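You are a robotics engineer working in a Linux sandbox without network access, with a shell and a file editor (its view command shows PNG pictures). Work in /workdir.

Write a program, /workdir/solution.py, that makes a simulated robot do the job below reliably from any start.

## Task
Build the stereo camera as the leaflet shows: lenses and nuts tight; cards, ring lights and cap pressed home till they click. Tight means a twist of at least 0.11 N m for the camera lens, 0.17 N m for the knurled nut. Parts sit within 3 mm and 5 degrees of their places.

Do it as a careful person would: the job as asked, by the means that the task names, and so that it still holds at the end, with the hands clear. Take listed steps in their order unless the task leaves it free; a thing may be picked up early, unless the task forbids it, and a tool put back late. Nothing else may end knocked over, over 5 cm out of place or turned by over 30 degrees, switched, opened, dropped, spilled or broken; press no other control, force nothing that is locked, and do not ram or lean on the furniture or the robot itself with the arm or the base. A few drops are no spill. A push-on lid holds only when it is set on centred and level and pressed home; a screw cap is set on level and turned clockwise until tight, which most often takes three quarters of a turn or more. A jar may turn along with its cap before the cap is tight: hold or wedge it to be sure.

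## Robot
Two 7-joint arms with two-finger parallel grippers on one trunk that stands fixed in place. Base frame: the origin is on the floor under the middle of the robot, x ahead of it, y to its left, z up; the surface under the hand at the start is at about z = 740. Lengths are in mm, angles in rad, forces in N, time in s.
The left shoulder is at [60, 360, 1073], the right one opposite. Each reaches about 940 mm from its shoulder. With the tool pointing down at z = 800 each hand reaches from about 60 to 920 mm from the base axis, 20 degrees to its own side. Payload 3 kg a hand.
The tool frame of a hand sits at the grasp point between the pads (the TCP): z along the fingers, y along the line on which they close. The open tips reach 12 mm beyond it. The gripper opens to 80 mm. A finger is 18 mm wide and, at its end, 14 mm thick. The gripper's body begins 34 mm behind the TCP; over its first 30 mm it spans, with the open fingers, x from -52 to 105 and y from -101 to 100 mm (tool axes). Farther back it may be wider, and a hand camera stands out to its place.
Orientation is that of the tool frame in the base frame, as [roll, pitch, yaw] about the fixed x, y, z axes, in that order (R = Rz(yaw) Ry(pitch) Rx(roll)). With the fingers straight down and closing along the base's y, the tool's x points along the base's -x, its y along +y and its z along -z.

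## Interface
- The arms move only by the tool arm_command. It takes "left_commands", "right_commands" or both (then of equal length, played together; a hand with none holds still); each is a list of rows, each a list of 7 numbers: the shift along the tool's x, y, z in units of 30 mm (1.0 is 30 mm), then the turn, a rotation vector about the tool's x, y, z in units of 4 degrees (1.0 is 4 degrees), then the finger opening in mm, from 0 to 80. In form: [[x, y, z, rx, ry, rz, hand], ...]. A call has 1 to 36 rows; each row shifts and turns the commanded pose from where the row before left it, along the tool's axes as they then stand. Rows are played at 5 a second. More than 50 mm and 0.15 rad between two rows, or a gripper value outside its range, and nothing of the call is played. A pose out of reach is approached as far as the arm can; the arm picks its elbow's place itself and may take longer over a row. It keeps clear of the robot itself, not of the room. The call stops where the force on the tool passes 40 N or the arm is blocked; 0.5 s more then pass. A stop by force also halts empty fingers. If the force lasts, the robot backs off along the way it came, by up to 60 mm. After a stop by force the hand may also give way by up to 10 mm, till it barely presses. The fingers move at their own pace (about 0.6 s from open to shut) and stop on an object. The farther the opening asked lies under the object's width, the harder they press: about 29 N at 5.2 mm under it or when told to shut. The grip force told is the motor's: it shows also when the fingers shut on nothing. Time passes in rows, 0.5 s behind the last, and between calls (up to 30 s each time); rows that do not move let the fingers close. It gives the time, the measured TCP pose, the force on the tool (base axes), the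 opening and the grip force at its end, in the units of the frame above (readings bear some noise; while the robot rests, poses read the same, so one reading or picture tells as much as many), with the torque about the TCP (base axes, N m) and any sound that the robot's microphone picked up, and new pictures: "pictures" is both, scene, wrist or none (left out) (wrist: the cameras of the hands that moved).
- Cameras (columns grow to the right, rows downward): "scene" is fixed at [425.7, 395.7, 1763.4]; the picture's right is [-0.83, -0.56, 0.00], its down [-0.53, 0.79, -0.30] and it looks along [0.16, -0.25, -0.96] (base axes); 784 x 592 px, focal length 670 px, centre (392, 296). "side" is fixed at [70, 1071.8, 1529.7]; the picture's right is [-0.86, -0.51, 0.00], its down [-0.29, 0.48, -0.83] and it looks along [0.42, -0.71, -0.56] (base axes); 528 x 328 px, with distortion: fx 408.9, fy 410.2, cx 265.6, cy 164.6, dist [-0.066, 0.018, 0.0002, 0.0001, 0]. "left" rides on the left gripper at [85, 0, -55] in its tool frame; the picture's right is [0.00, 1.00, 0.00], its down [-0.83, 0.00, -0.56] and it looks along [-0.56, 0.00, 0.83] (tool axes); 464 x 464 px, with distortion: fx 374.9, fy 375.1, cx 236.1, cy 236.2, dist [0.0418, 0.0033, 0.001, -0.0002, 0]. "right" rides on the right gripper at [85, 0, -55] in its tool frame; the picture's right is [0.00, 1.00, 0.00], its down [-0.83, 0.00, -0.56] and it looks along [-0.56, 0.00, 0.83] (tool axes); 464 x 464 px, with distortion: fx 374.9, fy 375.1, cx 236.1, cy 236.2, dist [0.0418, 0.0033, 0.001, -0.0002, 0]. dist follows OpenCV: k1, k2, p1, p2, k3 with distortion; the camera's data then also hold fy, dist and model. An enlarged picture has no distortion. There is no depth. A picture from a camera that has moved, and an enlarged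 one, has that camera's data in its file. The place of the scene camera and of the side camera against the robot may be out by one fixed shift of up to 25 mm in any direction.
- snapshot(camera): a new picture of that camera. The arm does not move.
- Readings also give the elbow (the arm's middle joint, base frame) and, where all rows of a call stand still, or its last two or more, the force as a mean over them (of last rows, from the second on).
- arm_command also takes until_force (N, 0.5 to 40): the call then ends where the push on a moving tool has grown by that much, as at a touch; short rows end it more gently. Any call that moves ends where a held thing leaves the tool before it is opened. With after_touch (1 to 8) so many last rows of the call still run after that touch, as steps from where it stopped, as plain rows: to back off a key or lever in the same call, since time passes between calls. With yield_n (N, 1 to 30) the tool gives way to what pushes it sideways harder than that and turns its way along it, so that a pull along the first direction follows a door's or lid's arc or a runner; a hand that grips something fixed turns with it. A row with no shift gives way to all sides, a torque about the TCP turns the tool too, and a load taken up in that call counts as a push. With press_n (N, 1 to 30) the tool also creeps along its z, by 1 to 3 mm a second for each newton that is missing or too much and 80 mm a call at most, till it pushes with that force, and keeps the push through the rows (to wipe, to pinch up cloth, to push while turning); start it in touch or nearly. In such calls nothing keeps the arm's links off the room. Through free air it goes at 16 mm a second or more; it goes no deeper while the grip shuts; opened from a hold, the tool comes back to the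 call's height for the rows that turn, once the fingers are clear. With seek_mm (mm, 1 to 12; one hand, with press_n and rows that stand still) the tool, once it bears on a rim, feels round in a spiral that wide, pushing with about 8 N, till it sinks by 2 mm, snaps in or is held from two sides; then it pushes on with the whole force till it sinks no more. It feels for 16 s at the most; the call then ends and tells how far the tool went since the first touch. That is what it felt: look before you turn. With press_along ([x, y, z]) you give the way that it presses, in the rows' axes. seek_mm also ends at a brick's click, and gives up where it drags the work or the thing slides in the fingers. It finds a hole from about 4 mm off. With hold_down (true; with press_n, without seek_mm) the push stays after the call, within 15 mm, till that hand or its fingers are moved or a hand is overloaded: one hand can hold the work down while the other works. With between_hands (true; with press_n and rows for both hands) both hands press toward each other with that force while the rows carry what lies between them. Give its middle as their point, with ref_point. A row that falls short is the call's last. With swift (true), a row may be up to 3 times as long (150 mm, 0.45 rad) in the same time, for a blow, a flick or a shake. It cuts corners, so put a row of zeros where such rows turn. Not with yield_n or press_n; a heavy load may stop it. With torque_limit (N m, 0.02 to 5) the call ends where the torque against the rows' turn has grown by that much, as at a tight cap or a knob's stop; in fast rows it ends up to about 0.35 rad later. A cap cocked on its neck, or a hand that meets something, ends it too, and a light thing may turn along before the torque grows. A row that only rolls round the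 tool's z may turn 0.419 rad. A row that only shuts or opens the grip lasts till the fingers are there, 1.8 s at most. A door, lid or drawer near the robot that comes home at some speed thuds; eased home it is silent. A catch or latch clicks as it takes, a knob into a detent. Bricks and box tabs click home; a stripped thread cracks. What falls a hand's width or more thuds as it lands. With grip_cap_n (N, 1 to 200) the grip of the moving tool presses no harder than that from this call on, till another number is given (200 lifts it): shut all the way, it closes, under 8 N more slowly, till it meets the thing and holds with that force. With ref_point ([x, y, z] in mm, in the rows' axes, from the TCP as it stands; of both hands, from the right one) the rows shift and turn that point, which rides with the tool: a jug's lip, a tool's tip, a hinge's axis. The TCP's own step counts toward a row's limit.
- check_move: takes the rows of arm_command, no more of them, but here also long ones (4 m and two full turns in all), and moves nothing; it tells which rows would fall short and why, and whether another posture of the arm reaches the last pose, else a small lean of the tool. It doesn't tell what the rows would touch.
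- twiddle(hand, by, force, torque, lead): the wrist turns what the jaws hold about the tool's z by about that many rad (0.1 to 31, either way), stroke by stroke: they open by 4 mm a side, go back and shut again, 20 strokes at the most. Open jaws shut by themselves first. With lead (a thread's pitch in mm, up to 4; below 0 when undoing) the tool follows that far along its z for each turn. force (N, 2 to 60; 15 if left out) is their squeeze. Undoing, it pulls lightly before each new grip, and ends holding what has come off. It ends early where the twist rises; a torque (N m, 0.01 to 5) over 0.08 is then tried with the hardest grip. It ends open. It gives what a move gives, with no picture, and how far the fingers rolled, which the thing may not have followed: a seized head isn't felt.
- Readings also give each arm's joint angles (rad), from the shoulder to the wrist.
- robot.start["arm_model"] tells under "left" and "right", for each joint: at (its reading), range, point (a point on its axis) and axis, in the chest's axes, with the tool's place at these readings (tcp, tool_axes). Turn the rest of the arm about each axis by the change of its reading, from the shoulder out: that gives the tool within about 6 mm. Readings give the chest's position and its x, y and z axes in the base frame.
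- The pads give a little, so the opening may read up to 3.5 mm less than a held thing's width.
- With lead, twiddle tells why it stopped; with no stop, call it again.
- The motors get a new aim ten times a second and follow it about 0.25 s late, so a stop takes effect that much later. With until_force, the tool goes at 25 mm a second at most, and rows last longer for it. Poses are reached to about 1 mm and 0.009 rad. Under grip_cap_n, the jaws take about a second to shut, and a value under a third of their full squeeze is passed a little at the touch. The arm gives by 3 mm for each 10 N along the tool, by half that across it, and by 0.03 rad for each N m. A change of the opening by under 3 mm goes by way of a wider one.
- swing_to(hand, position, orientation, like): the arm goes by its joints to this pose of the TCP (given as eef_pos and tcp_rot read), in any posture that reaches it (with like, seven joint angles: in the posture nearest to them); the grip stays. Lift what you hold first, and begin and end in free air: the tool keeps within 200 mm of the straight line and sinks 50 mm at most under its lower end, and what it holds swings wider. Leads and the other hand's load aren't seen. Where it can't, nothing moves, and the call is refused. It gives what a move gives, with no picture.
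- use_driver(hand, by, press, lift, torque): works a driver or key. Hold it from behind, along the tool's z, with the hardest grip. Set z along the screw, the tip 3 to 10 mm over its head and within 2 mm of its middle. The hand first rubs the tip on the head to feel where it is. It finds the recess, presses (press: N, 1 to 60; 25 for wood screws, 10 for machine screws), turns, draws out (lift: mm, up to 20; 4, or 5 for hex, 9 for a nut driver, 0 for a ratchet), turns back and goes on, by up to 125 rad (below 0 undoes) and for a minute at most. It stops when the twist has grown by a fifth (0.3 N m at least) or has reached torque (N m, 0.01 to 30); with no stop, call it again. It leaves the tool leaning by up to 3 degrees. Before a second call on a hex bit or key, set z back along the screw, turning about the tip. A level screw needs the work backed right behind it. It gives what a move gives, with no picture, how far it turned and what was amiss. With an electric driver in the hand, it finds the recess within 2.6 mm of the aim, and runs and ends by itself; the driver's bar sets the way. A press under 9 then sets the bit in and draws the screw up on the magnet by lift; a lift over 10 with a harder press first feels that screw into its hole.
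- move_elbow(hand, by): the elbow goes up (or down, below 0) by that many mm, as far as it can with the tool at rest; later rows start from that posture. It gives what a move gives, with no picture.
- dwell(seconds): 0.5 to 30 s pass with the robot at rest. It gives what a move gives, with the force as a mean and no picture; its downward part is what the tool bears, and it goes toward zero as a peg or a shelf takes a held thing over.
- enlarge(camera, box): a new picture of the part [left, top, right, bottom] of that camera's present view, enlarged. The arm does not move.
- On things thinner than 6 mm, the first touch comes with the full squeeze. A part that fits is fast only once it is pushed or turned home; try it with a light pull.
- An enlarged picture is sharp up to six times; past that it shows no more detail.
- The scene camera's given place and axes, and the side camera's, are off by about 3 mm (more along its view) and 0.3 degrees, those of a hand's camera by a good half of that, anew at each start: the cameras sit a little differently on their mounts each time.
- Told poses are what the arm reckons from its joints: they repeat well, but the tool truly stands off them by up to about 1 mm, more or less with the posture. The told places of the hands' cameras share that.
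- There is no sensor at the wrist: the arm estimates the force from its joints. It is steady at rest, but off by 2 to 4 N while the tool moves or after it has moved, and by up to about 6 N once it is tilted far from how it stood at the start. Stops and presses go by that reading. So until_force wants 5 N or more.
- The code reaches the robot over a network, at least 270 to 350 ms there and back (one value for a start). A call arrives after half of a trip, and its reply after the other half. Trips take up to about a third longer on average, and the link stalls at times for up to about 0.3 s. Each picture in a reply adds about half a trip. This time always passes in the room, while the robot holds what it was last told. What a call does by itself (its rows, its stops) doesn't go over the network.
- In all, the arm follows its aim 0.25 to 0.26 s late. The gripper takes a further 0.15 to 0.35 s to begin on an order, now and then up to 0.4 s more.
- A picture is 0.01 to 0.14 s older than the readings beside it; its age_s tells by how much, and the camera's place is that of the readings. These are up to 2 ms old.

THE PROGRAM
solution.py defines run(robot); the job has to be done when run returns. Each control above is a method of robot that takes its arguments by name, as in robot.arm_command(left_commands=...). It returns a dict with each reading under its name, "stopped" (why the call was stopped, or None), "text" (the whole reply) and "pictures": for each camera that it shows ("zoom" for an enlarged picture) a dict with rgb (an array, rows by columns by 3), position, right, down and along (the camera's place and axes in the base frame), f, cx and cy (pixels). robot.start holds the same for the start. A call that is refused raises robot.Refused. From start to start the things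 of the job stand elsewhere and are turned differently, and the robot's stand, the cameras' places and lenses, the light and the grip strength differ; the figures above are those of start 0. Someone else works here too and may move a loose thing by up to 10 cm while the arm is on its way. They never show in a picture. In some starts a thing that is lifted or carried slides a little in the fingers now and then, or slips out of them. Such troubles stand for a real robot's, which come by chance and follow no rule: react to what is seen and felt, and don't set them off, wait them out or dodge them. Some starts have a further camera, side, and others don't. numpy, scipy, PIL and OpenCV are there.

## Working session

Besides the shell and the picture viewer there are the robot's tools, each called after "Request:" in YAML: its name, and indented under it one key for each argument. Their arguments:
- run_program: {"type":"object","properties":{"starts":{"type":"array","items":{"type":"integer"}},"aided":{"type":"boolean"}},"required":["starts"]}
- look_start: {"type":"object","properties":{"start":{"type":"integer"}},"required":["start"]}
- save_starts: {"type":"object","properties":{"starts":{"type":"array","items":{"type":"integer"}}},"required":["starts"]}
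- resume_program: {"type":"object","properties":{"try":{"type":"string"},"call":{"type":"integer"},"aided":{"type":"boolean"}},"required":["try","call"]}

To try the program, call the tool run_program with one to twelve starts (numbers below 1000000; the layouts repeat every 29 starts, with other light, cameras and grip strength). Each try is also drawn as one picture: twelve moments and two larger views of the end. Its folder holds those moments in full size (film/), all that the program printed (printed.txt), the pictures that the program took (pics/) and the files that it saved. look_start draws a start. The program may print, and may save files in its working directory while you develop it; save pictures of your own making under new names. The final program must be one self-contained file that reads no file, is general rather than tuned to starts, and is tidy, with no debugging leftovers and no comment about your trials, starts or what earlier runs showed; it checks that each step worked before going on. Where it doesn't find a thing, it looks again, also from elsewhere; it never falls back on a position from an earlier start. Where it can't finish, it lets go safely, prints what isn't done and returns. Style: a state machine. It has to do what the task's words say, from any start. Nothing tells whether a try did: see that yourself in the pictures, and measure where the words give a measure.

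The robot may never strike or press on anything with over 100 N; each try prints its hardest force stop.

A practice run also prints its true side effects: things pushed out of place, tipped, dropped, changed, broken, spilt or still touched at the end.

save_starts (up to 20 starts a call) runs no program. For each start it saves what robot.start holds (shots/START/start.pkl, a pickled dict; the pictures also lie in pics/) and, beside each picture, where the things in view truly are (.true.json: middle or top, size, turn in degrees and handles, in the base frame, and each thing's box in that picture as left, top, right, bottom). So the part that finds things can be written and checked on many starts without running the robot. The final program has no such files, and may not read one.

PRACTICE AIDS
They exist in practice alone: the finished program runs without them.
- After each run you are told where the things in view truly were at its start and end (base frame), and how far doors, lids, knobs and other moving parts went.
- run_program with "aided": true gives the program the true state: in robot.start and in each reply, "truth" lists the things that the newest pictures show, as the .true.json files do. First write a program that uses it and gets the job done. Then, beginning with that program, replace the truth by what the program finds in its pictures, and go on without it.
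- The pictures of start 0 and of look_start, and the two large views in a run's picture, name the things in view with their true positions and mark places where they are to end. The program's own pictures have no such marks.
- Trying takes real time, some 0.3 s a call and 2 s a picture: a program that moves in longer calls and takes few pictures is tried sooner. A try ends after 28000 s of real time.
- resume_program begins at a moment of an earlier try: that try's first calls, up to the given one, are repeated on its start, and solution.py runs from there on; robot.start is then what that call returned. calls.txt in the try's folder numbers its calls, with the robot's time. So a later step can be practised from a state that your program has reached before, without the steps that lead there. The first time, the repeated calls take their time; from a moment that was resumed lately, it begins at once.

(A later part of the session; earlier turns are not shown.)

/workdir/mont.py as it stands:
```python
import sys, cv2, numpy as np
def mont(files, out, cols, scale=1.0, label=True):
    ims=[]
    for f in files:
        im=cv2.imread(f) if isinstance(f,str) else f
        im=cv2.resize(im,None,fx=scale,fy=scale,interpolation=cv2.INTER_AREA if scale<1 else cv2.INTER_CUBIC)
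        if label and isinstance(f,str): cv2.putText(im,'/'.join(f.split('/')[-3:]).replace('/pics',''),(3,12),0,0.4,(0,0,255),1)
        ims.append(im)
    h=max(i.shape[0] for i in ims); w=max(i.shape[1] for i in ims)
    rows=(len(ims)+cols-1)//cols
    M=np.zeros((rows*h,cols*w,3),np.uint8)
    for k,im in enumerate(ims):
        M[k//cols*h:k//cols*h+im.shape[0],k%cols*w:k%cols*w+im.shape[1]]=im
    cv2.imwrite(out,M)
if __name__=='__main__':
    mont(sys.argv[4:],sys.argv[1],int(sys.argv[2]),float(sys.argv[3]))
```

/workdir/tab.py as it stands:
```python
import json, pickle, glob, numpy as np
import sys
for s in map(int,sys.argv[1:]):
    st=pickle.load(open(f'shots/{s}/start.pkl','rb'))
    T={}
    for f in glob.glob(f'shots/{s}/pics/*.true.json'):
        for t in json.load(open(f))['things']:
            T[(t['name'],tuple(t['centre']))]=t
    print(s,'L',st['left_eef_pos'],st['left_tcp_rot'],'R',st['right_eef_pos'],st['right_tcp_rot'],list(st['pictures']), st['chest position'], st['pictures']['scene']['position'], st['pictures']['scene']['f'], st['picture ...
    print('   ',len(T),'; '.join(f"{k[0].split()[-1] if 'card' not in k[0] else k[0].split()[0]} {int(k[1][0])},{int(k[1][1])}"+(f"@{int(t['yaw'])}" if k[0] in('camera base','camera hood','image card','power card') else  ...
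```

```bash
cd /workdir && ls && cat lib1.py
```

```text
collect1.py
exp_common.py
leaf.py
lib0.py
lib1.py
meas.py
mont.py
pics
runs
short.sh
shots
solution.py
start0
tab.py
v
viewsurvey.py
import numpy as np, cv2, pickle
from scipy.spatial.transform import Rotation as Rot
LOG=open('log.txt','w')
def log(*a): LOG.write(' '.join(str(x) for x in a)+'\n'); LOG.flush()
def down(yaw=0,tilt=0):
    return Rot.from_euler('z',yaw,degrees=True).as_matrix()@np.diag([-1.,1,-1])@Rot.from_euler('y',tilt,degrees=True).as_matrix()
BASE=np.array([559,181.]); BY=88.8
def U(u): return BASE+u*np.array([np.cos(np.radians(BY)),np.sin(np.radians(BY))])
class Arm:
    def __init__(s,robot,h):
        s.r=robot; s.h=h; s.q=np.array([*robot.start[h+'_eef_pos'],0,0.]); s.g=80; s.rows=[]
    def to(s,x=None,y=None,z=None,yaw=None,tilt=None,step=48,turn=8.4,g=None):
        if g is not None: s.g=g
        q=np.array([a if b is None else b for a,b in zip(s.q,(x,y,z,yaw,tilt))]); a=s.q
        n=max(1,int(np.ceil(max(np.linalg.norm((q-a)[:3])/step,np.linalg.norm((q-a)[3:])/turn))))
        for i in range(n):
            p0=a+(q-a)*i/n; p1=a+(q-a)*(i+1)/n; R0=down(*p0[3:]); R1=down(*p1[3:])
            s.rows.append([*map(float,R0.T@(p1[:3]-p0[:3])/30),*map(float,Rot.from_matrix(R0.T@R1).as_rotvec(degrees=True)/4),s.g])
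        s.q=q; return s
    def hold(s,n=1,g=None):
        if g is not None: s.g=g
        s.rows+=[[0,0,0,0,0,0,s.g]]*n; return s
    def run(s,tag='',**kw):
        rows,s.rows=s.rows,[]
        while len(rows)>36:
            s.r.arm_command(**{s.h+'_commands':rows[:36]},swift=kw.get('swift',False)); rows=rows[36:]
        if 'press_n' in kw: kw['press_along']=[float(v) for v in down(*s.q[3:]).T@[0,0,-1.]]
        r=s.r.arm_command(**{s.h+'_commands':rows},**kw); s.show(tag,r,len(rows))
        if r['stopped'] or 'press_n' in kw:
            s.q[2]=r[s.h+'_eef_pos'][2]
            if r['stopped'] and 'until_force' not in kw: s.q[3]=s.yaw(r)
        return r
    def yaw(s,r):
        y=Rot.from_euler('xyz',r[s.h+'_tcp_rot']).as_matrix()[:,1]; a=np.degrees(np.arctan2(-y[0],y[1])); return (a-s.q[3]+180)%360-180+s.q[3]
    def show(s,tag,r,n=0):
        h=s.h; log(tag,n,'t',r['t'],r[h+'_eef_pos'],round(s.yaw(r),1),'F',r.get(h+'_mean force',r[h+'_wrist_force']),'T',r[h+'_wrist_torque'],'w',r[h+'_grip_width'],r[h+'_grip_force'],'q567',r[h+'_joint angles'][4:],
          [l[:130] for l in r['text'].split('\n') if not l.startswith(('left_','right_','chest','t:','left joints','right joints'))])
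    def tr(s,*names,cam=None):
        r=s.r.snapshot(camera=cam or s.h)
        log('    truth',[(t['name'][-6:],t['centre'],t['yaw'],t['tilt'],t['foot_top_z'][0]) for t in r['truth'] if any(n in t['name'] for n in names) and np.linalg.norm(np.array(t['centre'][:2])-s.q[:2])<170])
    def torque(s,n=8):
        T=[s.r.dwell(seconds=0.5)[s.h+'_wrist_torque'][2] for i in range(n)]; log('    Tz',np.round(np.mean(T),3),np.round(np.std(T),3))
    def pick(s,xy,z,yaw,w,tilt=0,up=880):
        s.to(z=max(s.q[2],up),step=80).to(*xy,up,yaw,tilt,step=80,turn=18,g=w).to(z=z+25,step=80).run('over',swift=True)
        s.to(z=z,step=12).hold().hold(1,0).to(z=z+10).to(z=up).run('picked')
    def above(s,xy,z,yaw,tilt=0):
        s.to(*xy,None,yaw,tilt,step=70,turn=16).to(z=z).hold().run('above',swift=True)
    def rel(s,w,up=890):
        s.hold(1,w).to(z=up).run('released')
```

```bash
cd /workdir && cat solution.py | tail -150 && ls runs && cat meas.py && cat short.sh
```

```text
import numpy as np, cv2, pickle
from scipy.spatial.transform import Rotation as Rot
LOG=open('log.txt','w')
def log(*a): LOG.write(' '.join(str(x) for x in a)+'\n'); LOG.flush()
def down(yaw=0,tilt=0):
    return Rot.from_euler('z',yaw,degrees=True).as_matrix()@np.diag([-1.,1,-1])@Rot.from_euler('y',tilt,degrees=True).as_matrix()
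BASE=np.array([559,181.]); BY=88.8
def U(u): return BASE+u*np.array([np.cos(np.radians(BY)),np.sin(np.radians(BY))])
class Arm:
    def __init__(s,robot,h):
        s.r=robot; s.h=h; s.q=np.array([*robot.start[h+'_eef_pos'],0,0.]); s.g=80; s.rows=[]
    def to(s,x=None,y=None,z=None,yaw=None,tilt=None,step=48,turn=8.4,g=None):
        if g is not None: s.g=g
        q=np.array([a if b is None else b for a,b in zip(s.q,(x,y,z,yaw,tilt))]); a=s.q
        n=max(1,int(np.ceil(max(np.linalg.norm((q-a)[:3])/step,np.linalg.norm((q-a)[3:])/turn))))
        for i in range(n):
            p0=a+(q-a)*i/n; p1=a+(q-a)*(i+1)/n; R0=down(*p0[3:]); R1=down(*p1[3:])
            s.rows.append([*map(float,R0.T@(p1[:3]-p0[:3])/30),*map(float,Rot.from_matrix(R0.T@R1).as_rotvec(degrees=True)/4),s.g])
        s.q=q; return s
    def hold(s,n=1,g=None):
        if g is not None: s.g=g
        s.rows+=[[0,0,0,0,0,0,s.g]]*n; return s
    def run(s,tag='',**kw):
        rows,s.rows=s.rows,[]
        while len(rows)>36:
            s.r.arm_command(**{s.h+'_commands':rows[:36]},swift=kw.get('swift',False)); rows=rows[36:]
        if 'press_n' in kw: kw['press_along']=[float(v) for v in down(*s.q[3:]).T@[0,0,-1.]]
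        r=s.r.arm_command(**{s.h+'_commands':rows},**kw); s.show(tag,r,len(rows))
        if r['stopped'] or 'press_n' in kw:
            s.q[2]=r[s.h+'_eef_pos'][2]
            if r['stopped'] and 'until_force' not in kw: s.q[3]=s.yaw(r)
        return r
    def yaw(s,r):
        y=Rot.from_euler('xyz',r[s.h+'_tcp_rot']).as_matrix()[:,1]; a=np.degrees(np.arctan2(-y[0],y[1])); return (a-s.q[3]+180)%360-180+s.q[3]
    def show(s,tag,r,n=0):
        h=s.h; log(tag,n,'t',r['t'],r[h+'_eef_pos'],round(s.yaw(r),1),'F',r.get(h+'_mean force',r[h+'_wrist_force']),'T',r[h+'_wrist_torque'],'w',r[h+'_grip_width'],r[h+'_grip_force'],'q567',r[h+'_joint angles'][4:],
          [l[:130] for l in r['text'].split('\n') if not l.startswith(('left_','right_','chest','t:','left joints','right joints'))])
    def tr(s,*names,cam=None):
        r=s.r.snapshot(camera=cam or s.h)
        log('    truth',[(t['name'][-6:],t['centre'],t['yaw'],t['tilt'],t['foot_top_z'][0]) for t in r['truth'] if any(n in t['name'] for n in names) and np.linalg.norm(np.array(t['centre'][:2])-s.q[:2])<170])
    def torque(s,n=8):
        T=[s.r.dwell(seconds=0.5)[s.h+'_wrist_torque'][2] for i in range(n)]; log('    Tz',np.round(np.mean(T),3),np.round(np.std(T),3))
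    def pick(s,xy,z,yaw,w,tilt=0,up=880):
        s.to(z=max(s.q[2],up),step=80).to(*xy,up,yaw,tilt,step=80,turn=18,g=w).to(z=z+25,step=80).run('over',swift=True)
        s.to(z=z,step=12).hold().hold(1,0).to(z=z+10).to(z=up).run('picked')
    def above(s,xy,z,yaw,tilt=0):
        s.to(*xy,None,yaw,tilt,step=70,turn=16).to(z=z).hold().run('above',swift=True)
    def rel(s,w,up=890):
        s.hold(1,w).to(z=up).run('released')
def run(robot):
    v={494:0,464:1,481:2,557:3,542:4,493:5}[int(robot.start['left_eef_pos'][0])]
    L=Arm(robot,'left'); R=Arm(robot,'right')
    if v==5:
        L.pick((592,382),765,59,46); L.above(U(75),792,BY-90); L.to(z=770,step=3).run('touch',until_force=6); L.rel(46); L.to(450,500,1000).run()
        R.pick((605,-233),766,0,46); R.above(U(75),826,170); R.to(z=805,step=3).run('touch',until_force=6)
        for i in range(6):
            r=R.to(yaw=-70,turn=20).run('turn',torque_limit=0.08); R.tr('camera lens','base')
            if r['stopped']: break
            R.hold(1,38).to(yaw=170,turn=23).hold().hold(1,0).run('back')
        R.torque()
        for i in range(14):
            if R.q[3]<-70: R.hold(1,38).to(yaw=170,turn=23).hold().hold(1,0).run('back')
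            R.to(yaw=R.q[3]-5,turn=3).hold().run('step'); R.torque(5); R.tr('camera lens','base','cube')
        return
    if v==4:
        L.pick(U(0),757,BY,80); L.above((500,150),770,BY-60); L.to(z=750,step=3).run('touch',until_force=8); L.rel(80); L.tr('base'); return
    L.pick((774,221),804,67,72,up=905); L.above(U(0),836,BY); L.to(z=810,step=4).run('touch',until_force=8); L.rel(72,900)
    if v==3:
        L.to(450,500,1000).run()
        R.pick((702,-49),756,0,50); R.above(U(-75),860,0); robot.enlarge(camera='right',box=[126,200,346,420]); R.to(z=835,step=3).run('touch',until_force=6); R.rel(50); R.tr('filter','hood')
        R.pick((538,-28),756,0,70); R.above(U(-75),870,0); robot.enlarge(camera='right',box=[126,200,346,420]); R.to(z=835,step=3).run('touch',until_force=6)
        for i in range(8):
            r=R.to(z=R.q[2]-1.5).hold(2).run('step')
            if r['right_mean force'][2]>30: break
        R.rel(70,900); R.tr('light','hood','filter')
        R.pick((646,-2),756,0,46); R.above(U(0),865,0); robot.enlarge(camera='right',box=[126,200,346,420]); R.to(z=835,step=3).run('touch',until_force=6)
        for i in range(8):
            r=R.to(z=R.q[2]-1.5).hold(2).run('step')
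            if r['right_mean force'][2]>30: break
        R.rel(46,900); R.tr('cap','hood'); return
    tilt=(-27,28,-27)[v]; mid=BY-180 if tilt<0 else BY
    L.pick((572,481),757,-90 if tilt<0 else 0,40,tilt); robot.enlarge(camera='left',box=[126,240,346,460])
    L.above(U(141),800,mid+20,tilt); robot.enlarge(camera='left',box=[126,200,346,420])
    L.to(z=770,step=3).run('touch',until_force=6); L.tr('nut')
    L.to(yaw=mid-40).run('turn',press_n=4); L.tr('nut')
    hi=mid+40 if tilt<0 else mid+25
    for i in range(30):
        sw=v==2
        L.hold(1,33).to(yaw=hi,z=L.q[2]-0.2,turn=21 if sw else 8.4).hold().hold(1,0).run('back',swift=sw)
        r=L.to(yaw=mid-40,turn=8.4).run('turn',torque_limit=(0.2,0.15,0.3)[v])
        if i%3==0 or r['stopped']: L.tr('nut','base')
        if r['stopped'] and i>5: break
    L.torque()
    for i in range(10):
        if L.q[3]<mid-36: L.hold(1,33).to(yaw=hi).hold().hold(1,0).run('back')
        L.to(yaw=L.q[3]-4,turn=3).hold().run('step'); L.torque(5); L.tr('nut','base')
002_start0
003_start4
004_start0
005_start0
006_start0
007_start0
008_start0
009_start1
009_start11
009_start16
009_start2
009_start3
009_start4
009_start6
009_start8
011_start0
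011_start116
011_start145
011_start29
011_start58
011_start87
import json, cv2, numpy as np
from mont import mont
def load(f):
    c=json.load(open(f.replace('.png','.json'))); c={k:(np.array(v) if isinstance(v,list) else v) for k,v in c.items()}
    c['rgb']=cv2.imread(f)[:,:,::-1].copy(); return c
def proj(c,P):
    d=np.asarray(P,float)-c['position']; z=d@c['along']
    return np.stack([c['cx']+c['f']*(d@c['right'])/z, c['cy']+c['f']*(d@c['down'])/z],-1)
def rect(f,O,U,V,size,n=500,grid=5):
    c=load(f); t=(np.arange(n)-n/2)*size/n
    P=np.array(O)+t[None,:,None]*np.array(U)+t[:,None,None]*np.array(V)
    q=proj(c,P).astype(np.float32)
    im=cv2.remap(c['rgb'][:,:,::-1].copy(),q[...,0],q[...,1],cv2.INTER_CUBIC)
    for k in range(-int(size/2),int(size/2)+1):
        x=int(round(n/2+k*n/size)); L=14 if k%10==0 else 9 if k%5==0 else 4
        cv2.line(im,(x,n//2-L),(x,n//2),(255,0,255),1); cv2.line(im,(n//2-L,x),(n//2,x),(255,0,255),1)
    return im
def back(c,px,z):
    d=c['along']+c['right']*(px[0]-c['cx'])/c['f']+c['down']*(px[1]-c['cy'])/c['f']
    return c['position']+d*(z-c['position'][2])/d[2]
if __name__=='__main__':
    d='runs/005_start0/pics/'
    X=[0,1,0];Y=[1,0,0]
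    ims=[rect(d+'002_zoom.png',[559,181,762],X,Y,100),rect(d+'005_zoom.png',[560,256,762],X,Y,62.5),rect(d+'007_zoom.png',[561,321,752],X,Y,100),rect(d+'010_zoom.png',[559,218,762],X,Y,50),
     rect(d+'015_zoom.png',[592,382,778],X,Y,50),rect(d+'017_zoom.png',[572,481,756],X,Y,50),rect(d+'021_zoom.png',[605,-233,771],X,Y,50),rect(d+'026_zoom.png',[538,-28,758],X,Y,62.5),rect(d+'029_zoom.png',[702,-49,754],X,Y,50)]
    mont(ims,'v/m.png',3)
sed -e "s/stopped in row/row/; s/the force on the tool changed by as much as was asked.*/force/; s/ q567 \[[^]]*\]//; s/ (left hand)//; s/ (right hand)//; s/\.0,/,/g; s/\.0\]/]/g" $1 | cut -c1-${2:-170}
```

```bash
cd /workdir && sh short.sh runs/011_start29/log.txt 230 | head -120 | awk 'NR<14 || NR>60'; ls runs/011_start29 runs/011_start29/film
```

```text
over 7 t 2.1 [774.1, 220.1, 830.9] 67.1 F [-2.4, 0, 1.1] T [0.3, -0.15, -0.13] w 72.2 0.7 []
picked 8 t 5.7 [773.4, 221.1, 904.9] 67.1 F [-2.2, 0, -1.7] T [0.23, -0.27, 0.08] w 54.2 41.6 []
above 7 t 8.1 [558.3, 180.6, 836.5] 88.8 F [-2.7, 0.8, 2] T [-0.58, -0.1, -0.17] w 53.9 40.2 []
touch 7 t 9.9 [558.7, 180.5, 826.2] 88.8 F [-4, 0.3, 2.1] T [-0.24, -0.27, 0] w 53.9 40.3 ["row 5: force
released 3 t 11.8 [558.6, 181.3, 899.6] 88.8 F [-3.1, -0.2, -0.4] T [0.07, -0.22, -0.03] w 71.9 0.1 []
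over 9 t 14.6 [571.3, 481.8, 782.4] -0.1 F [-1.6, -0.2, -0.4] T [0.06, -0.03, 0.13] w 39.7 0.0 []
picked 9 t 17.9 [571.3, 481.6, 880.1] -0.1 F [-1.8, -0.9, -0.8] T [0.34, -0.03, -0.12] w 23.6 42.2 []
above 10 t 21.3 [561.6, 322.4, 799.8] 108.6 F [-2.5, -0.1, 1.7] T [0.03, -0.08, 0.27] w 23.6 41.9 []
touch 10 t 24.4 [561.2, 322, 779.1] 108.7 F [-4.1, 0.2, 2.8] T [0.18, -0.14, 0.18] w 23.6 41.9 ["row 9: force
    truth [('ed nut', [561, 322, 771], -115, 0, 763.0), ('ed nut', [659, 308, 748], -15, 0, 740.0)]
turn 8 t 27.4 [561.3, 322.1, 778.9] 48.7 F [-2.8, -2, 3] T [0.44, -0.14, 0.04] w 23.6 42.1 []
    truth [('ed nut', [561, 322, 771], -175, 0, 763.0), ('ed nut', [659, 308, 748], -15, 0, 740.0)]
back 11 t 32.1 [560.7, 322.5, 778] 113.8 F [-2.86, 0.87, -0.1] T [-0.06, -0.14, 0.01] w 23.6 41.9 []
back 11 t 169.8 [561.1, 322.6, 778.5] 114.2 F [-3.64, -2.12, 0.44] T [0.33, -0.04, 0.45] w 23.9 42.0 []
turn 8 t 172.3 [561.3, 322.5, 778.4] 49.0 F [-1.3, 0.9, 0.7] T [0.05, -0.09, 0.23] w 23.9 42.0 []
back 11 t 176.2 [561, 322.7, 778.2] 114.0 F [-3.88, 0.11, 0.31] T [0.2, -0.26, 0.31] w 23.6 42.2 []
turn 8 t 178.7 [561, 322.5, 778] 48.9 F [-0.7, 0.2, 0.8] T [0.03, 0.14, 0.03] w 23.6 40.8 []
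    truth [('a base', [558, 182, 752], 89, 0, 740.0), ('ed nut', [561, 322, 767], -143, 0, 759.0), ('ed nut', [659, 308, 748], -15, 0, 740.0)]
back 11 t 183.0 [561.1, 322.4, 777.7] 113.8 F [-1.53, -0.69, 0.14] T [-0.03, 0.1, 0.24] w 23.6 41.8 []
turn 8 t 186.2 [561.2, 322.6, 777.5] 48.9 F [-2.2, -2.1, -1.2] T [0.16, -0.21, 0.2] w 23.6 42.3 []
back 11 t 191.2 [560.8, 322.9, 779.2] 114.0 F [-3.39, 1, 1.24] T [0, 0.11, 0.25] w 23.6 41.7 []
turn 8 t 193.7 [561.2, 322.7, 779] 48.8 F [-4, 0, 2.6] T [0.11, -0.16, 0.04] w 23.6 42.1 []
back 11 t 197.7 [561.2, 322.8, 778.4] 114.1 F [-2.77, 0, -0.15] T [0.06, 0.02, 0.11] w 23.9 41.6 []
turn 8 t 200.2 [560.8, 322.6, 778.2] 48.9 F [-4, -0.7, -0.9] T [0.32, -0.1, 0.07] w 23.9 41.9 []
    truth [('a base', [558, 183, 752], 89, 0, 740.0), ('ed nut', [561, 323, 766], 25, 0, 758.0), ('ed nut', [659, 308, 748], -15, 0, 740.0)]
back 11 t 205.0 [561.3, 322.5, 777.8] 114.0 F [-4.28, -1.98, 1.39] T [0.34, 0.16, 0.2] w 23.9 41.8 []
turn 8 t 207.5 [561.2, 322.4, 777.7] 48.8 F [-2.8, 1.6, -0.7] T [0.09, -0.25, 0.13] w 23.9 41.7 []
back 11 t 211.5 [560.4, 322.5, 778.1] 114.0 F [-3.65, 0.7, 1.34] T [0.09, -0.13, -0.02] w 23.9 41.7 []
turn 8 t 213.4 [560.7, 322.6, 778] 84.0 F [-4, -0.9, 0.7] T [0.07, -0.16, 0.29] w 23.9 41.8 ['row 5: the torque grew by the amount asked; the commanded pose is now the measured one']
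    truth [('a base', [558, 182, 752], 89, 0, 740.0), ('ed nut', [561, 322, 766], -70, 0, 758.0), ('ed nut', [659, 308, 748], -15, 0, 740.0)]
    Tz 0.315 0.022
step 3 t 226.2 [560.8, 322.6, 778] 80.4 F [-4.2, 0.4, 1.7] T [0.3, -0.15, 0.17] w 23.9 42.3 []
    Tz 0.168 0.017
    truth [('a base', [558, 182, 752], 89, 0, 740.0), ('ed nut', [561, 322, 766], -73, 0, 758.0), ('ed nut', [659, 308, 748], -15, 0, 740.0)]
step 3 t 234.9 [560.8, 322.6, 778] 76.3 F [-4, 0, 0.6] T [0.25, -0.27, 0.16] w 23.9 41.8 []
    Tz 0.184 0.01
    truth [('a base', [558, 182, 752], 89, 0, 740.0), ('ed nut', [561, 322, 766], -77, 0, 758.0), ('ed nut', [659, 308, 748], -15, 0, 740.0)]
step 3 t 243.7 [560.9, 322.6, 778] 72.1 F [-2.4, 0.1, 0.7] T [0.23, -0.01, 0.19] w 23.9 42.4 []
    Tz 0.194 0.005
    truth [('a base', [558, 182, 752], 89, 0, 740.0), ('ed nut', [561, 322, 766], -82, 0, 758.0), ('ed nut', [659, 308, 748], -15, 0, 740.0)]
step 3 t 252.4 [560.9, 322.6, 778] 68.2 F [-2.7, -0.9, -0.2] T [0.27, -0.17, 0.16] w 23.9 42.2 []
    Tz 0.186 0.019
    truth [('a base', [558, 182, 752], 89, 0, 740.0), ('ed nut', [561, 322, 766], -86, 0, 758.0), ('ed nut', [659, 308, 748], -15, 0, 740.0)]
step 3 t 261.1 [561, 322.6, 777.9] 64.3 F [-3.1, -0.7, -1.2] T [0.17, -0.13, 0.13] w 23.9 42.1 []
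    Tz 0.178 0.016
    truth [('a base', [558, 182, 752], 89, 0, 740.0), ('ed nut', [561, 322, 766], -89, 0, 758.0), ('ed nut', [659, 308, 748], -15, 0, 740.0)]
step 3 t 270.0 [561, 322.6, 777.9] 60.0 F [-3.2, -1.3, -1.3] T [0.38, -0.08, 0.11] w 23.9 42.0 []
    Tz 0.096 0.012
    truth [('a base', [558, 182, 752], 89, 0, 740.0), ('ed nut', [561, 322, 766], -94, 0, 758.0), ('ed nut', [659, 308, 748], -15, 0, 740.0)]
step 3 t 278.7 [561.1, 322.5, 777.9] 56.5 F [-5, -0.2, 0.6] T [0.29, -0.31, 0.13] w 23.9 41.4 []
    Tz 0.14 0.021
    truth [('a base', [558, 182, 752], 89, 0, 740.0), ('ed nut', [561, 322, 766], -97, 0, 758.0), ('ed nut', [659, 308, 748], -15, 0, 740.0)]
step 3 t 287.4 [561.1, 322.5, 777.9] 52.4 F [-2.5, -0.4, 0.9] T [0.32, -0.14, 0.04] w 23.9 41.6 []
    Tz 0.016 0.008
    truth [('a base', [559, 182, 752], 89, 0, 740.0), ('ed nut', [561, 322, 766], -101, 0, 758.0), ('ed nut', [659, 308, 748], -15, 0, 740.0)]
back 11 t 299.0 [561.2, 322.6, 778.3] 114.2 F [-3.09, -0.43, 0.98] T [0.19, -0.08, 0.21] w 23.9 41.5 []
step 3 t 300.5 [561.2, 322.6, 778.3] 110.1 F [-3.5, -0.6, -0.6] T [0.08, -0.01, 0.21] w 23.9 42.3 []
    Tz 0.226 0.01
    truth [('a base', [559, 182, 752], 89, 0, 740.0), ('ed nut', [561, 322, 766], -106, 0, 758.0), ('ed nut', [659, 308, 748], -15, 0, 740.0)]
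step 3 t 309.2 [561.2, 322.6, 778.2] 106.1 F [-4.2, 0.1, 3.2] T [0.2, -0.12, 0.12] w 23.9 41.7 []
    Tz 0.104 0.01
    truth [('a base', [559, 182, 752], 89, 0, 740.0), ('ed nut', [561, 322, 766], -110, 0, 758.0), ('ed nut', [659, 308, 748], -15, 0, 740.0)]
runs/011_start29:
calls.txt
film
film.png
log.txt
pics
printed.txt
solution.py

runs/011_start29/film:
00_0s.png
01_18s.png
02_39s.png
03_66s.png
04_87s.png
05_107s.png
06_127s.png
07_156s.png
08_186s.png
09_236s.png
10_277s.png
11_317s.png
```

```bash
cd /workdir && sh short.sh runs/011_start145/log.txt 200 | head -90; python3 tab.py 0 1 2 3 | head -60
```

```text
over 7 t 2.1 [591.9, 381.9, 790.3] 58.8 F [-1.1, 0.8, 0.6] T [-0.18, -0.18, -0.17] w 46.0 0.1 []
picked 9 t 5.3 [591.6, 382.4, 880.1] 58.7 F [0.7, 0.6, -0.5] T [-0.16, 0.04, -0.03] w 29.8 25.4 []
above 7 t 7.7 [560.3, 255.9, 792.3] -1.2 F [-0.4, -0.3, -0.5] T [-0.04, -0.04, -0.06] w 29.8 26.1 []
touch 8 t 9.9 [560.9, 256, 776.6] -1.0 F [-0.5, 0.7, -0.3] T [-0.13, 0.14, -0.03] w 29.8 25.3 ["row 7: force
released 4 t 11.9 [560.7, 256.2, 890.3] -1.0 F [1.5, -2.2, -0.5] T [0.12, 0.31, -0.22] w 45.8 0.1 []
 7 t 14.2 [449.8, 499.8, 1000] -1.3 F [-0.5, -0.1, 0.6] T [-0.06, -0.11, -0.1] w 45.8 0.1 []
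over 6 t 16.1 [604.6, -233.8, 792.1] -0.1 F [0.5, -0.6, -2.9] T [0.16, 0.02, -0.13] w 46.0 0.1 []
picked 9 t 19.4 [603.9, -233.7, 879.7] -0.1 F [0.3, -2.8, -2.2] T [0.33, 0.09, -0.06] w 29.2 25.7 []
above 14 t 23.1 [561, 255.8, 825.9] 169.7 F [1.7, -2, -1.7] T [0.14, 0.2, -0.08] w 29.2 25.9 []
touch 7 t 25.3 [562, 255.6, 813.6] 169.7 F [0.5, -2.5, -0.8] T [0.21, 0.07, -0.03] w 29.2 26.5 ["row 7: force
turn 12 t 28.9 [561.7, 255.6, 813.5] -69.7 F [0.2, -0.3, -1.2] T [-0.04, 0.02, 0.01] w 29.2 26.4 []
    truth [('a base', [559, 181, 752], 89, 0, 740.0), ('a lens', [561, 255, 803], -135, 1, 787.0)]
back 14 t 34.4 [561.3, 256.1, 813.7] 169.8 F [1.27, -0.93, -1.34] T [0.08, 0.17, -0.14] w 28.9 26.3 []
turn 12 t 38.2 [561.3, 255.6, 813.5] -70.7 F [0.2, -0.8, -1.9] T [-0.17, 0.07, 0.01] w 28.9 25.8 ['row 12: the torque grew by the amount asked; the commanded pose is now the measured one']
    truth [('a base', [559, 181, 752], 89, 0, 740.0), ('a lens', [560, 256, 802], -15, 1, 786.0)]
    Tz -0.048 0.022
back 14 t 54.2 [561, 255.8, 813.5] 170.2 F [0.36, -1.61, 0.01] T [0.06, 0.09, -0.04] w 28.9 26.3 []
step 3 t 55.6 [561.2, 255.5, 813.5] 165.2 F [1.2, -1.6, -1.1] T [0.16, 0.11, -0.03] w 28.9 26.3 []
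    Tz -0.058 0.01
    truth [('a base', [559, 181, 752], 89, 0, 740.0), ('a cube', [561, 256, 771], 87, 0, 752.0), ('a lens', [561, 256, 802], -20, 0, 786.0)]
step 3 t 64.2 [561.3, 255.4, 813.5] 160.1 F [1, -1, -1.1] T [0.04, 0.14, -0.17] w 28.9 25.5 []
    Tz -0.18 0.024
    truth [('a base', [559, 181, 752], 89, 0, 740.0), ('a cube', [561, 256, 771], 87, 0, 752.0), ('a lens', [561, 256, 802], -25, 0, 786.0)]
step 3 t 72.6 [561.3, 255.4, 813.5] 155.3 F [-0.3, -0.9, -0.7] T [0.08, 0.03, -0.14] w 28.9 25.6 []
    Tz -0.21 0.022
    truth [('a base', [559, 181, 752], 89, 0, 740.0), ('a cube', [561, 256, 771], 87, 0, 752.0), ('a lens', [561, 256, 802], -30, 0, 786.0)]
step 3 t 81.0 [561.3, 255.4, 813.4] 150.0 F [-0.6, -1.8, -1] T [0.1, -0.11, 0.02] w 28.9 26.2 []
    Tz 0.004 0.014
    truth [('a base', [559, 181, 752], 89, 0, 740.0), ('a cube', [561, 256, 771], 87, 0, 752.0), ('a lens', [561, 256, 802], -35, 0, 786.0)]
step 3 t 89.4 [561.3, 255.4, 813.4] 145.1 F [0.6, -0.8, -0.8] T [0.13, -0.02, -0.09] w 28.9 26.2 []
    Tz -0.066 0.016
    truth [('a base', [559, 181, 752], 89, 0, 740.0), ('a cube', [561, 256, 771], 87, 0, 752.0), ('a lens', [561, 256, 802], -40, 0, 786.0)]
step 3 t 97.8 [561.3, 255.5, 813.4] 140.0 F [1.3, -1.9, -0.3] T [0.28, 0.21, 0.02] w 28.9 25.4 []
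    Tz -0.03 0.017
    truth [('a base', [559, 181, 752], 89, 0, 740.0), ('a cube', [561, 256, 771], 87, 0, 752.0), ('a lens', [561, 256, 802], -45, 0, 786.0)]
step 3 t 106.3 [561.3, 255.5, 813.4] 135.1 F [1.7, -0.6, -1.4] T [0.08, 0.45, -0.09] w 28.9 26.3 []
    Tz -0.064 0.014
    truth [('a base', [559, 181, 752], 89, 0, 740.0), ('a cube', [561, 256, 771], 87, 0, 752.0), ('a lens', [561, 256, 802], -50, 0, 786.0)]
step 3 t 114.6 [561.8, 255.9, 813.3] 130.2 F [1.5, -0.6, -2.6] T [0.03, 0.16, -0.06] w 28.9 25.9 []
    Tz -0.11 0.011
    truth [('a base', [559, 181, 752], 89, 0, 740.0), ('a cube', [561, 256, 771], 87, 0, 752.0), ('a lens', [561, 256, 802], -55, 0, 786.0)]
step 3 t 123.0 [561.7, 255.6, 813.2] 125.3 F [0.9, -1.4, -2] T [0.24, 0.22, -0.1] w 28.9 26.7 []
    Tz -0.088 0.02
    truth [('a base', [559, 181, 752], 89, 0, 740.0), ('a cube', [561, 256, 771], 87, 0, 752.0), ('a lens', [561, 256, 802], -60, 0, 786.0)]
step 3 t 131.4 [561.8, 255.6, 813.2] 120.3 F [0.4, -2.7, -2.1] T [0.29, 0.09, -0.03] w 28.9 25.9 []
    Tz -0.09 0.026
    truth [('a base', [559, 181, 752], 89, 0, 740.0), ('a cube', [561, 256, 771], 87, 0, 752.0), ('a lens', [561, 256, 802], -65, 0, 786.0)]
step 3 t 139.9 [561.8, 255.6, 813.2] 115.3 F [0.3, -1.4, -2.8] T [0.03, 0.12, -0.15] w 28.9 26.5 []
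    Tz -0.156 0.016
    truth [('a base', [559, 181, 752], 89, 0, 740.0), ('a cube', [561, 256, 771], 87, 0, 752.0), ('a lens', [561, 256, 802], -70, 0, 786.0)]
step 3 t 148.3 [561.7, 255.4, 813.2] 110.2 F [0.5, 0.1, -0.9] T [0.01, 0.18, -0.16] w 28.9 25.6 []
    Tz -0.212 0.033
    truth [('a base', [559, 181, 752], 89, 0, 740.0), ('a cube', [561, 256, 771], 88, 0, 752.0), ('a lens', [561, 256, 802], -75, 0, 786.0)]
step 3 t 157.0 [561.8, 255.6, 813.2] 105.2 F [-0.1, -0.2, -2.1] T [0.1, -0.15, -0.16] w 28.9 26.1 []
    Tz -0.074 0.03
    truth [('a base', [559, 181, 752], 89, 0, 740.0), ('a cube', [561, 256, 771], 87, 0, 752.0), ('a lens', [561, 256, 802], -80, 0, 786.0)]
step 3 t 165.7 [561.6, 255.4, 813.2] 100.3 F [3.3, -0.1, -1.4] T [0.1, 0.42, -0.09] w 28.9 26.1 []
    Tz -0.164 0.027
    truth [('a base', [559, 181, 752], 89, 0, 740.0), ('a cube', [561, 256, 771], 88, 0, 752.0), ('a lens', [561, 256, 802], -85, 0, 786.0)]
0 L [494.6, 341.7, 1043.7] [3.142, 0.0, -3.141] R [581.2, -173.9, 1032.7] [-3.141, 0.0, 3.141] ['scene', 'right', 'left', 'side'] [0.2, -0.0, 1072.7] [ 425.7  395.7 1763.4] 669.9 374.9 (464, 464, 3)
    16 base 559,181@89; cube 592,382; cube 844,499; hood 774,221@-113; lens 605,-233; lens 752,-197; image 725,410@-90; nut 572,481; nut 659,308; filter 702,-49; filter 802,-45; projector 831,428; power 725,470@-90; cap 646,-2; light 491,-152; light 538,-28 {745.0, 740.0} {(310.0, 54.0, 84.0), (320.0, 75.0, 25.0)}
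1 L [530.2, 356.5, 1087.2] [3.142, 0.0, 3.141] R [608.2, -222.9, 1067.4] [-3.141, 0.002, 3.141] ['scene', 'right', 'left', 'side'] [-0.2, 0.2, 1073.1] [ 918.3  416.6 1808.8] 580.5 374.9 (464, 464, 3)
    16 base 579,223@-87; cube 534,567; cube 739,367; hood 720,2@-91; lens 456,168; lens 826,33; image 725,460@-90; nut 484,420; nut 694,584; filter 519,-41; filter 818,131; projector 539,668; power 725,520@-90; cap 705,-215; light 523,-132; light 782,-244 {745.0, 740.0} {(310.0, 54.0, 84.0), (320.0, 75.0, 25.0)}
2 L [655.4, 211.6, 991.9] [3.142, 0.0, -3.142] R [503.4, -260.0, 978.2] [-3.142, 0.0, 3.139] ['scene', 'right', 'left', 'side'] [0.1, 0.1, 1073.1] [ 846.6  120.5 1871.6] 609.2 374.9 (464, 464, 3)
    16 base 703,86@-89; cube 531,439; cube 557,523; hood 847,64@-91; lens 508,-214; lens 541,-55; image 775,310@-90; nut 612,341; nut 837,401; filter 550,-300; filter 569,-230; projector 741,450; power 775,370@-90; cap 685,-223; light 762,-423; light 775,-268 {745.0, 740.0} {(310.0, 54.0, 84.0), (320.0, 75.0, 25.0)}
3 L [492.3, 426.8, 1058.1] [3.142, -0.002, 3.14] R [407.6, -51.1, 1056.7] [3.141, 0.002, 3.14] ['scene', 'right', 'left', 'side'] [0.1, 0.2, 1073.1] [ 504.2   17.3 1785.2] 637.4 374.9 (464, 464, 3)
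    16 base 591,198@-96; cube 725,677; cube 864,449; hood 843,155@85; lens 545,-132; lens 549,-56; image 725,460@-90; nut 617,564; nut 684,357; filter 730,53; filter 764,169; projector 493,385; power 725,520@-90; cap 640,-150; light 478,19; light 488,155 {745.0, 740.0} {(310.0, 54.0, 84.0), (320.0, 75.0, 25.0)}
```

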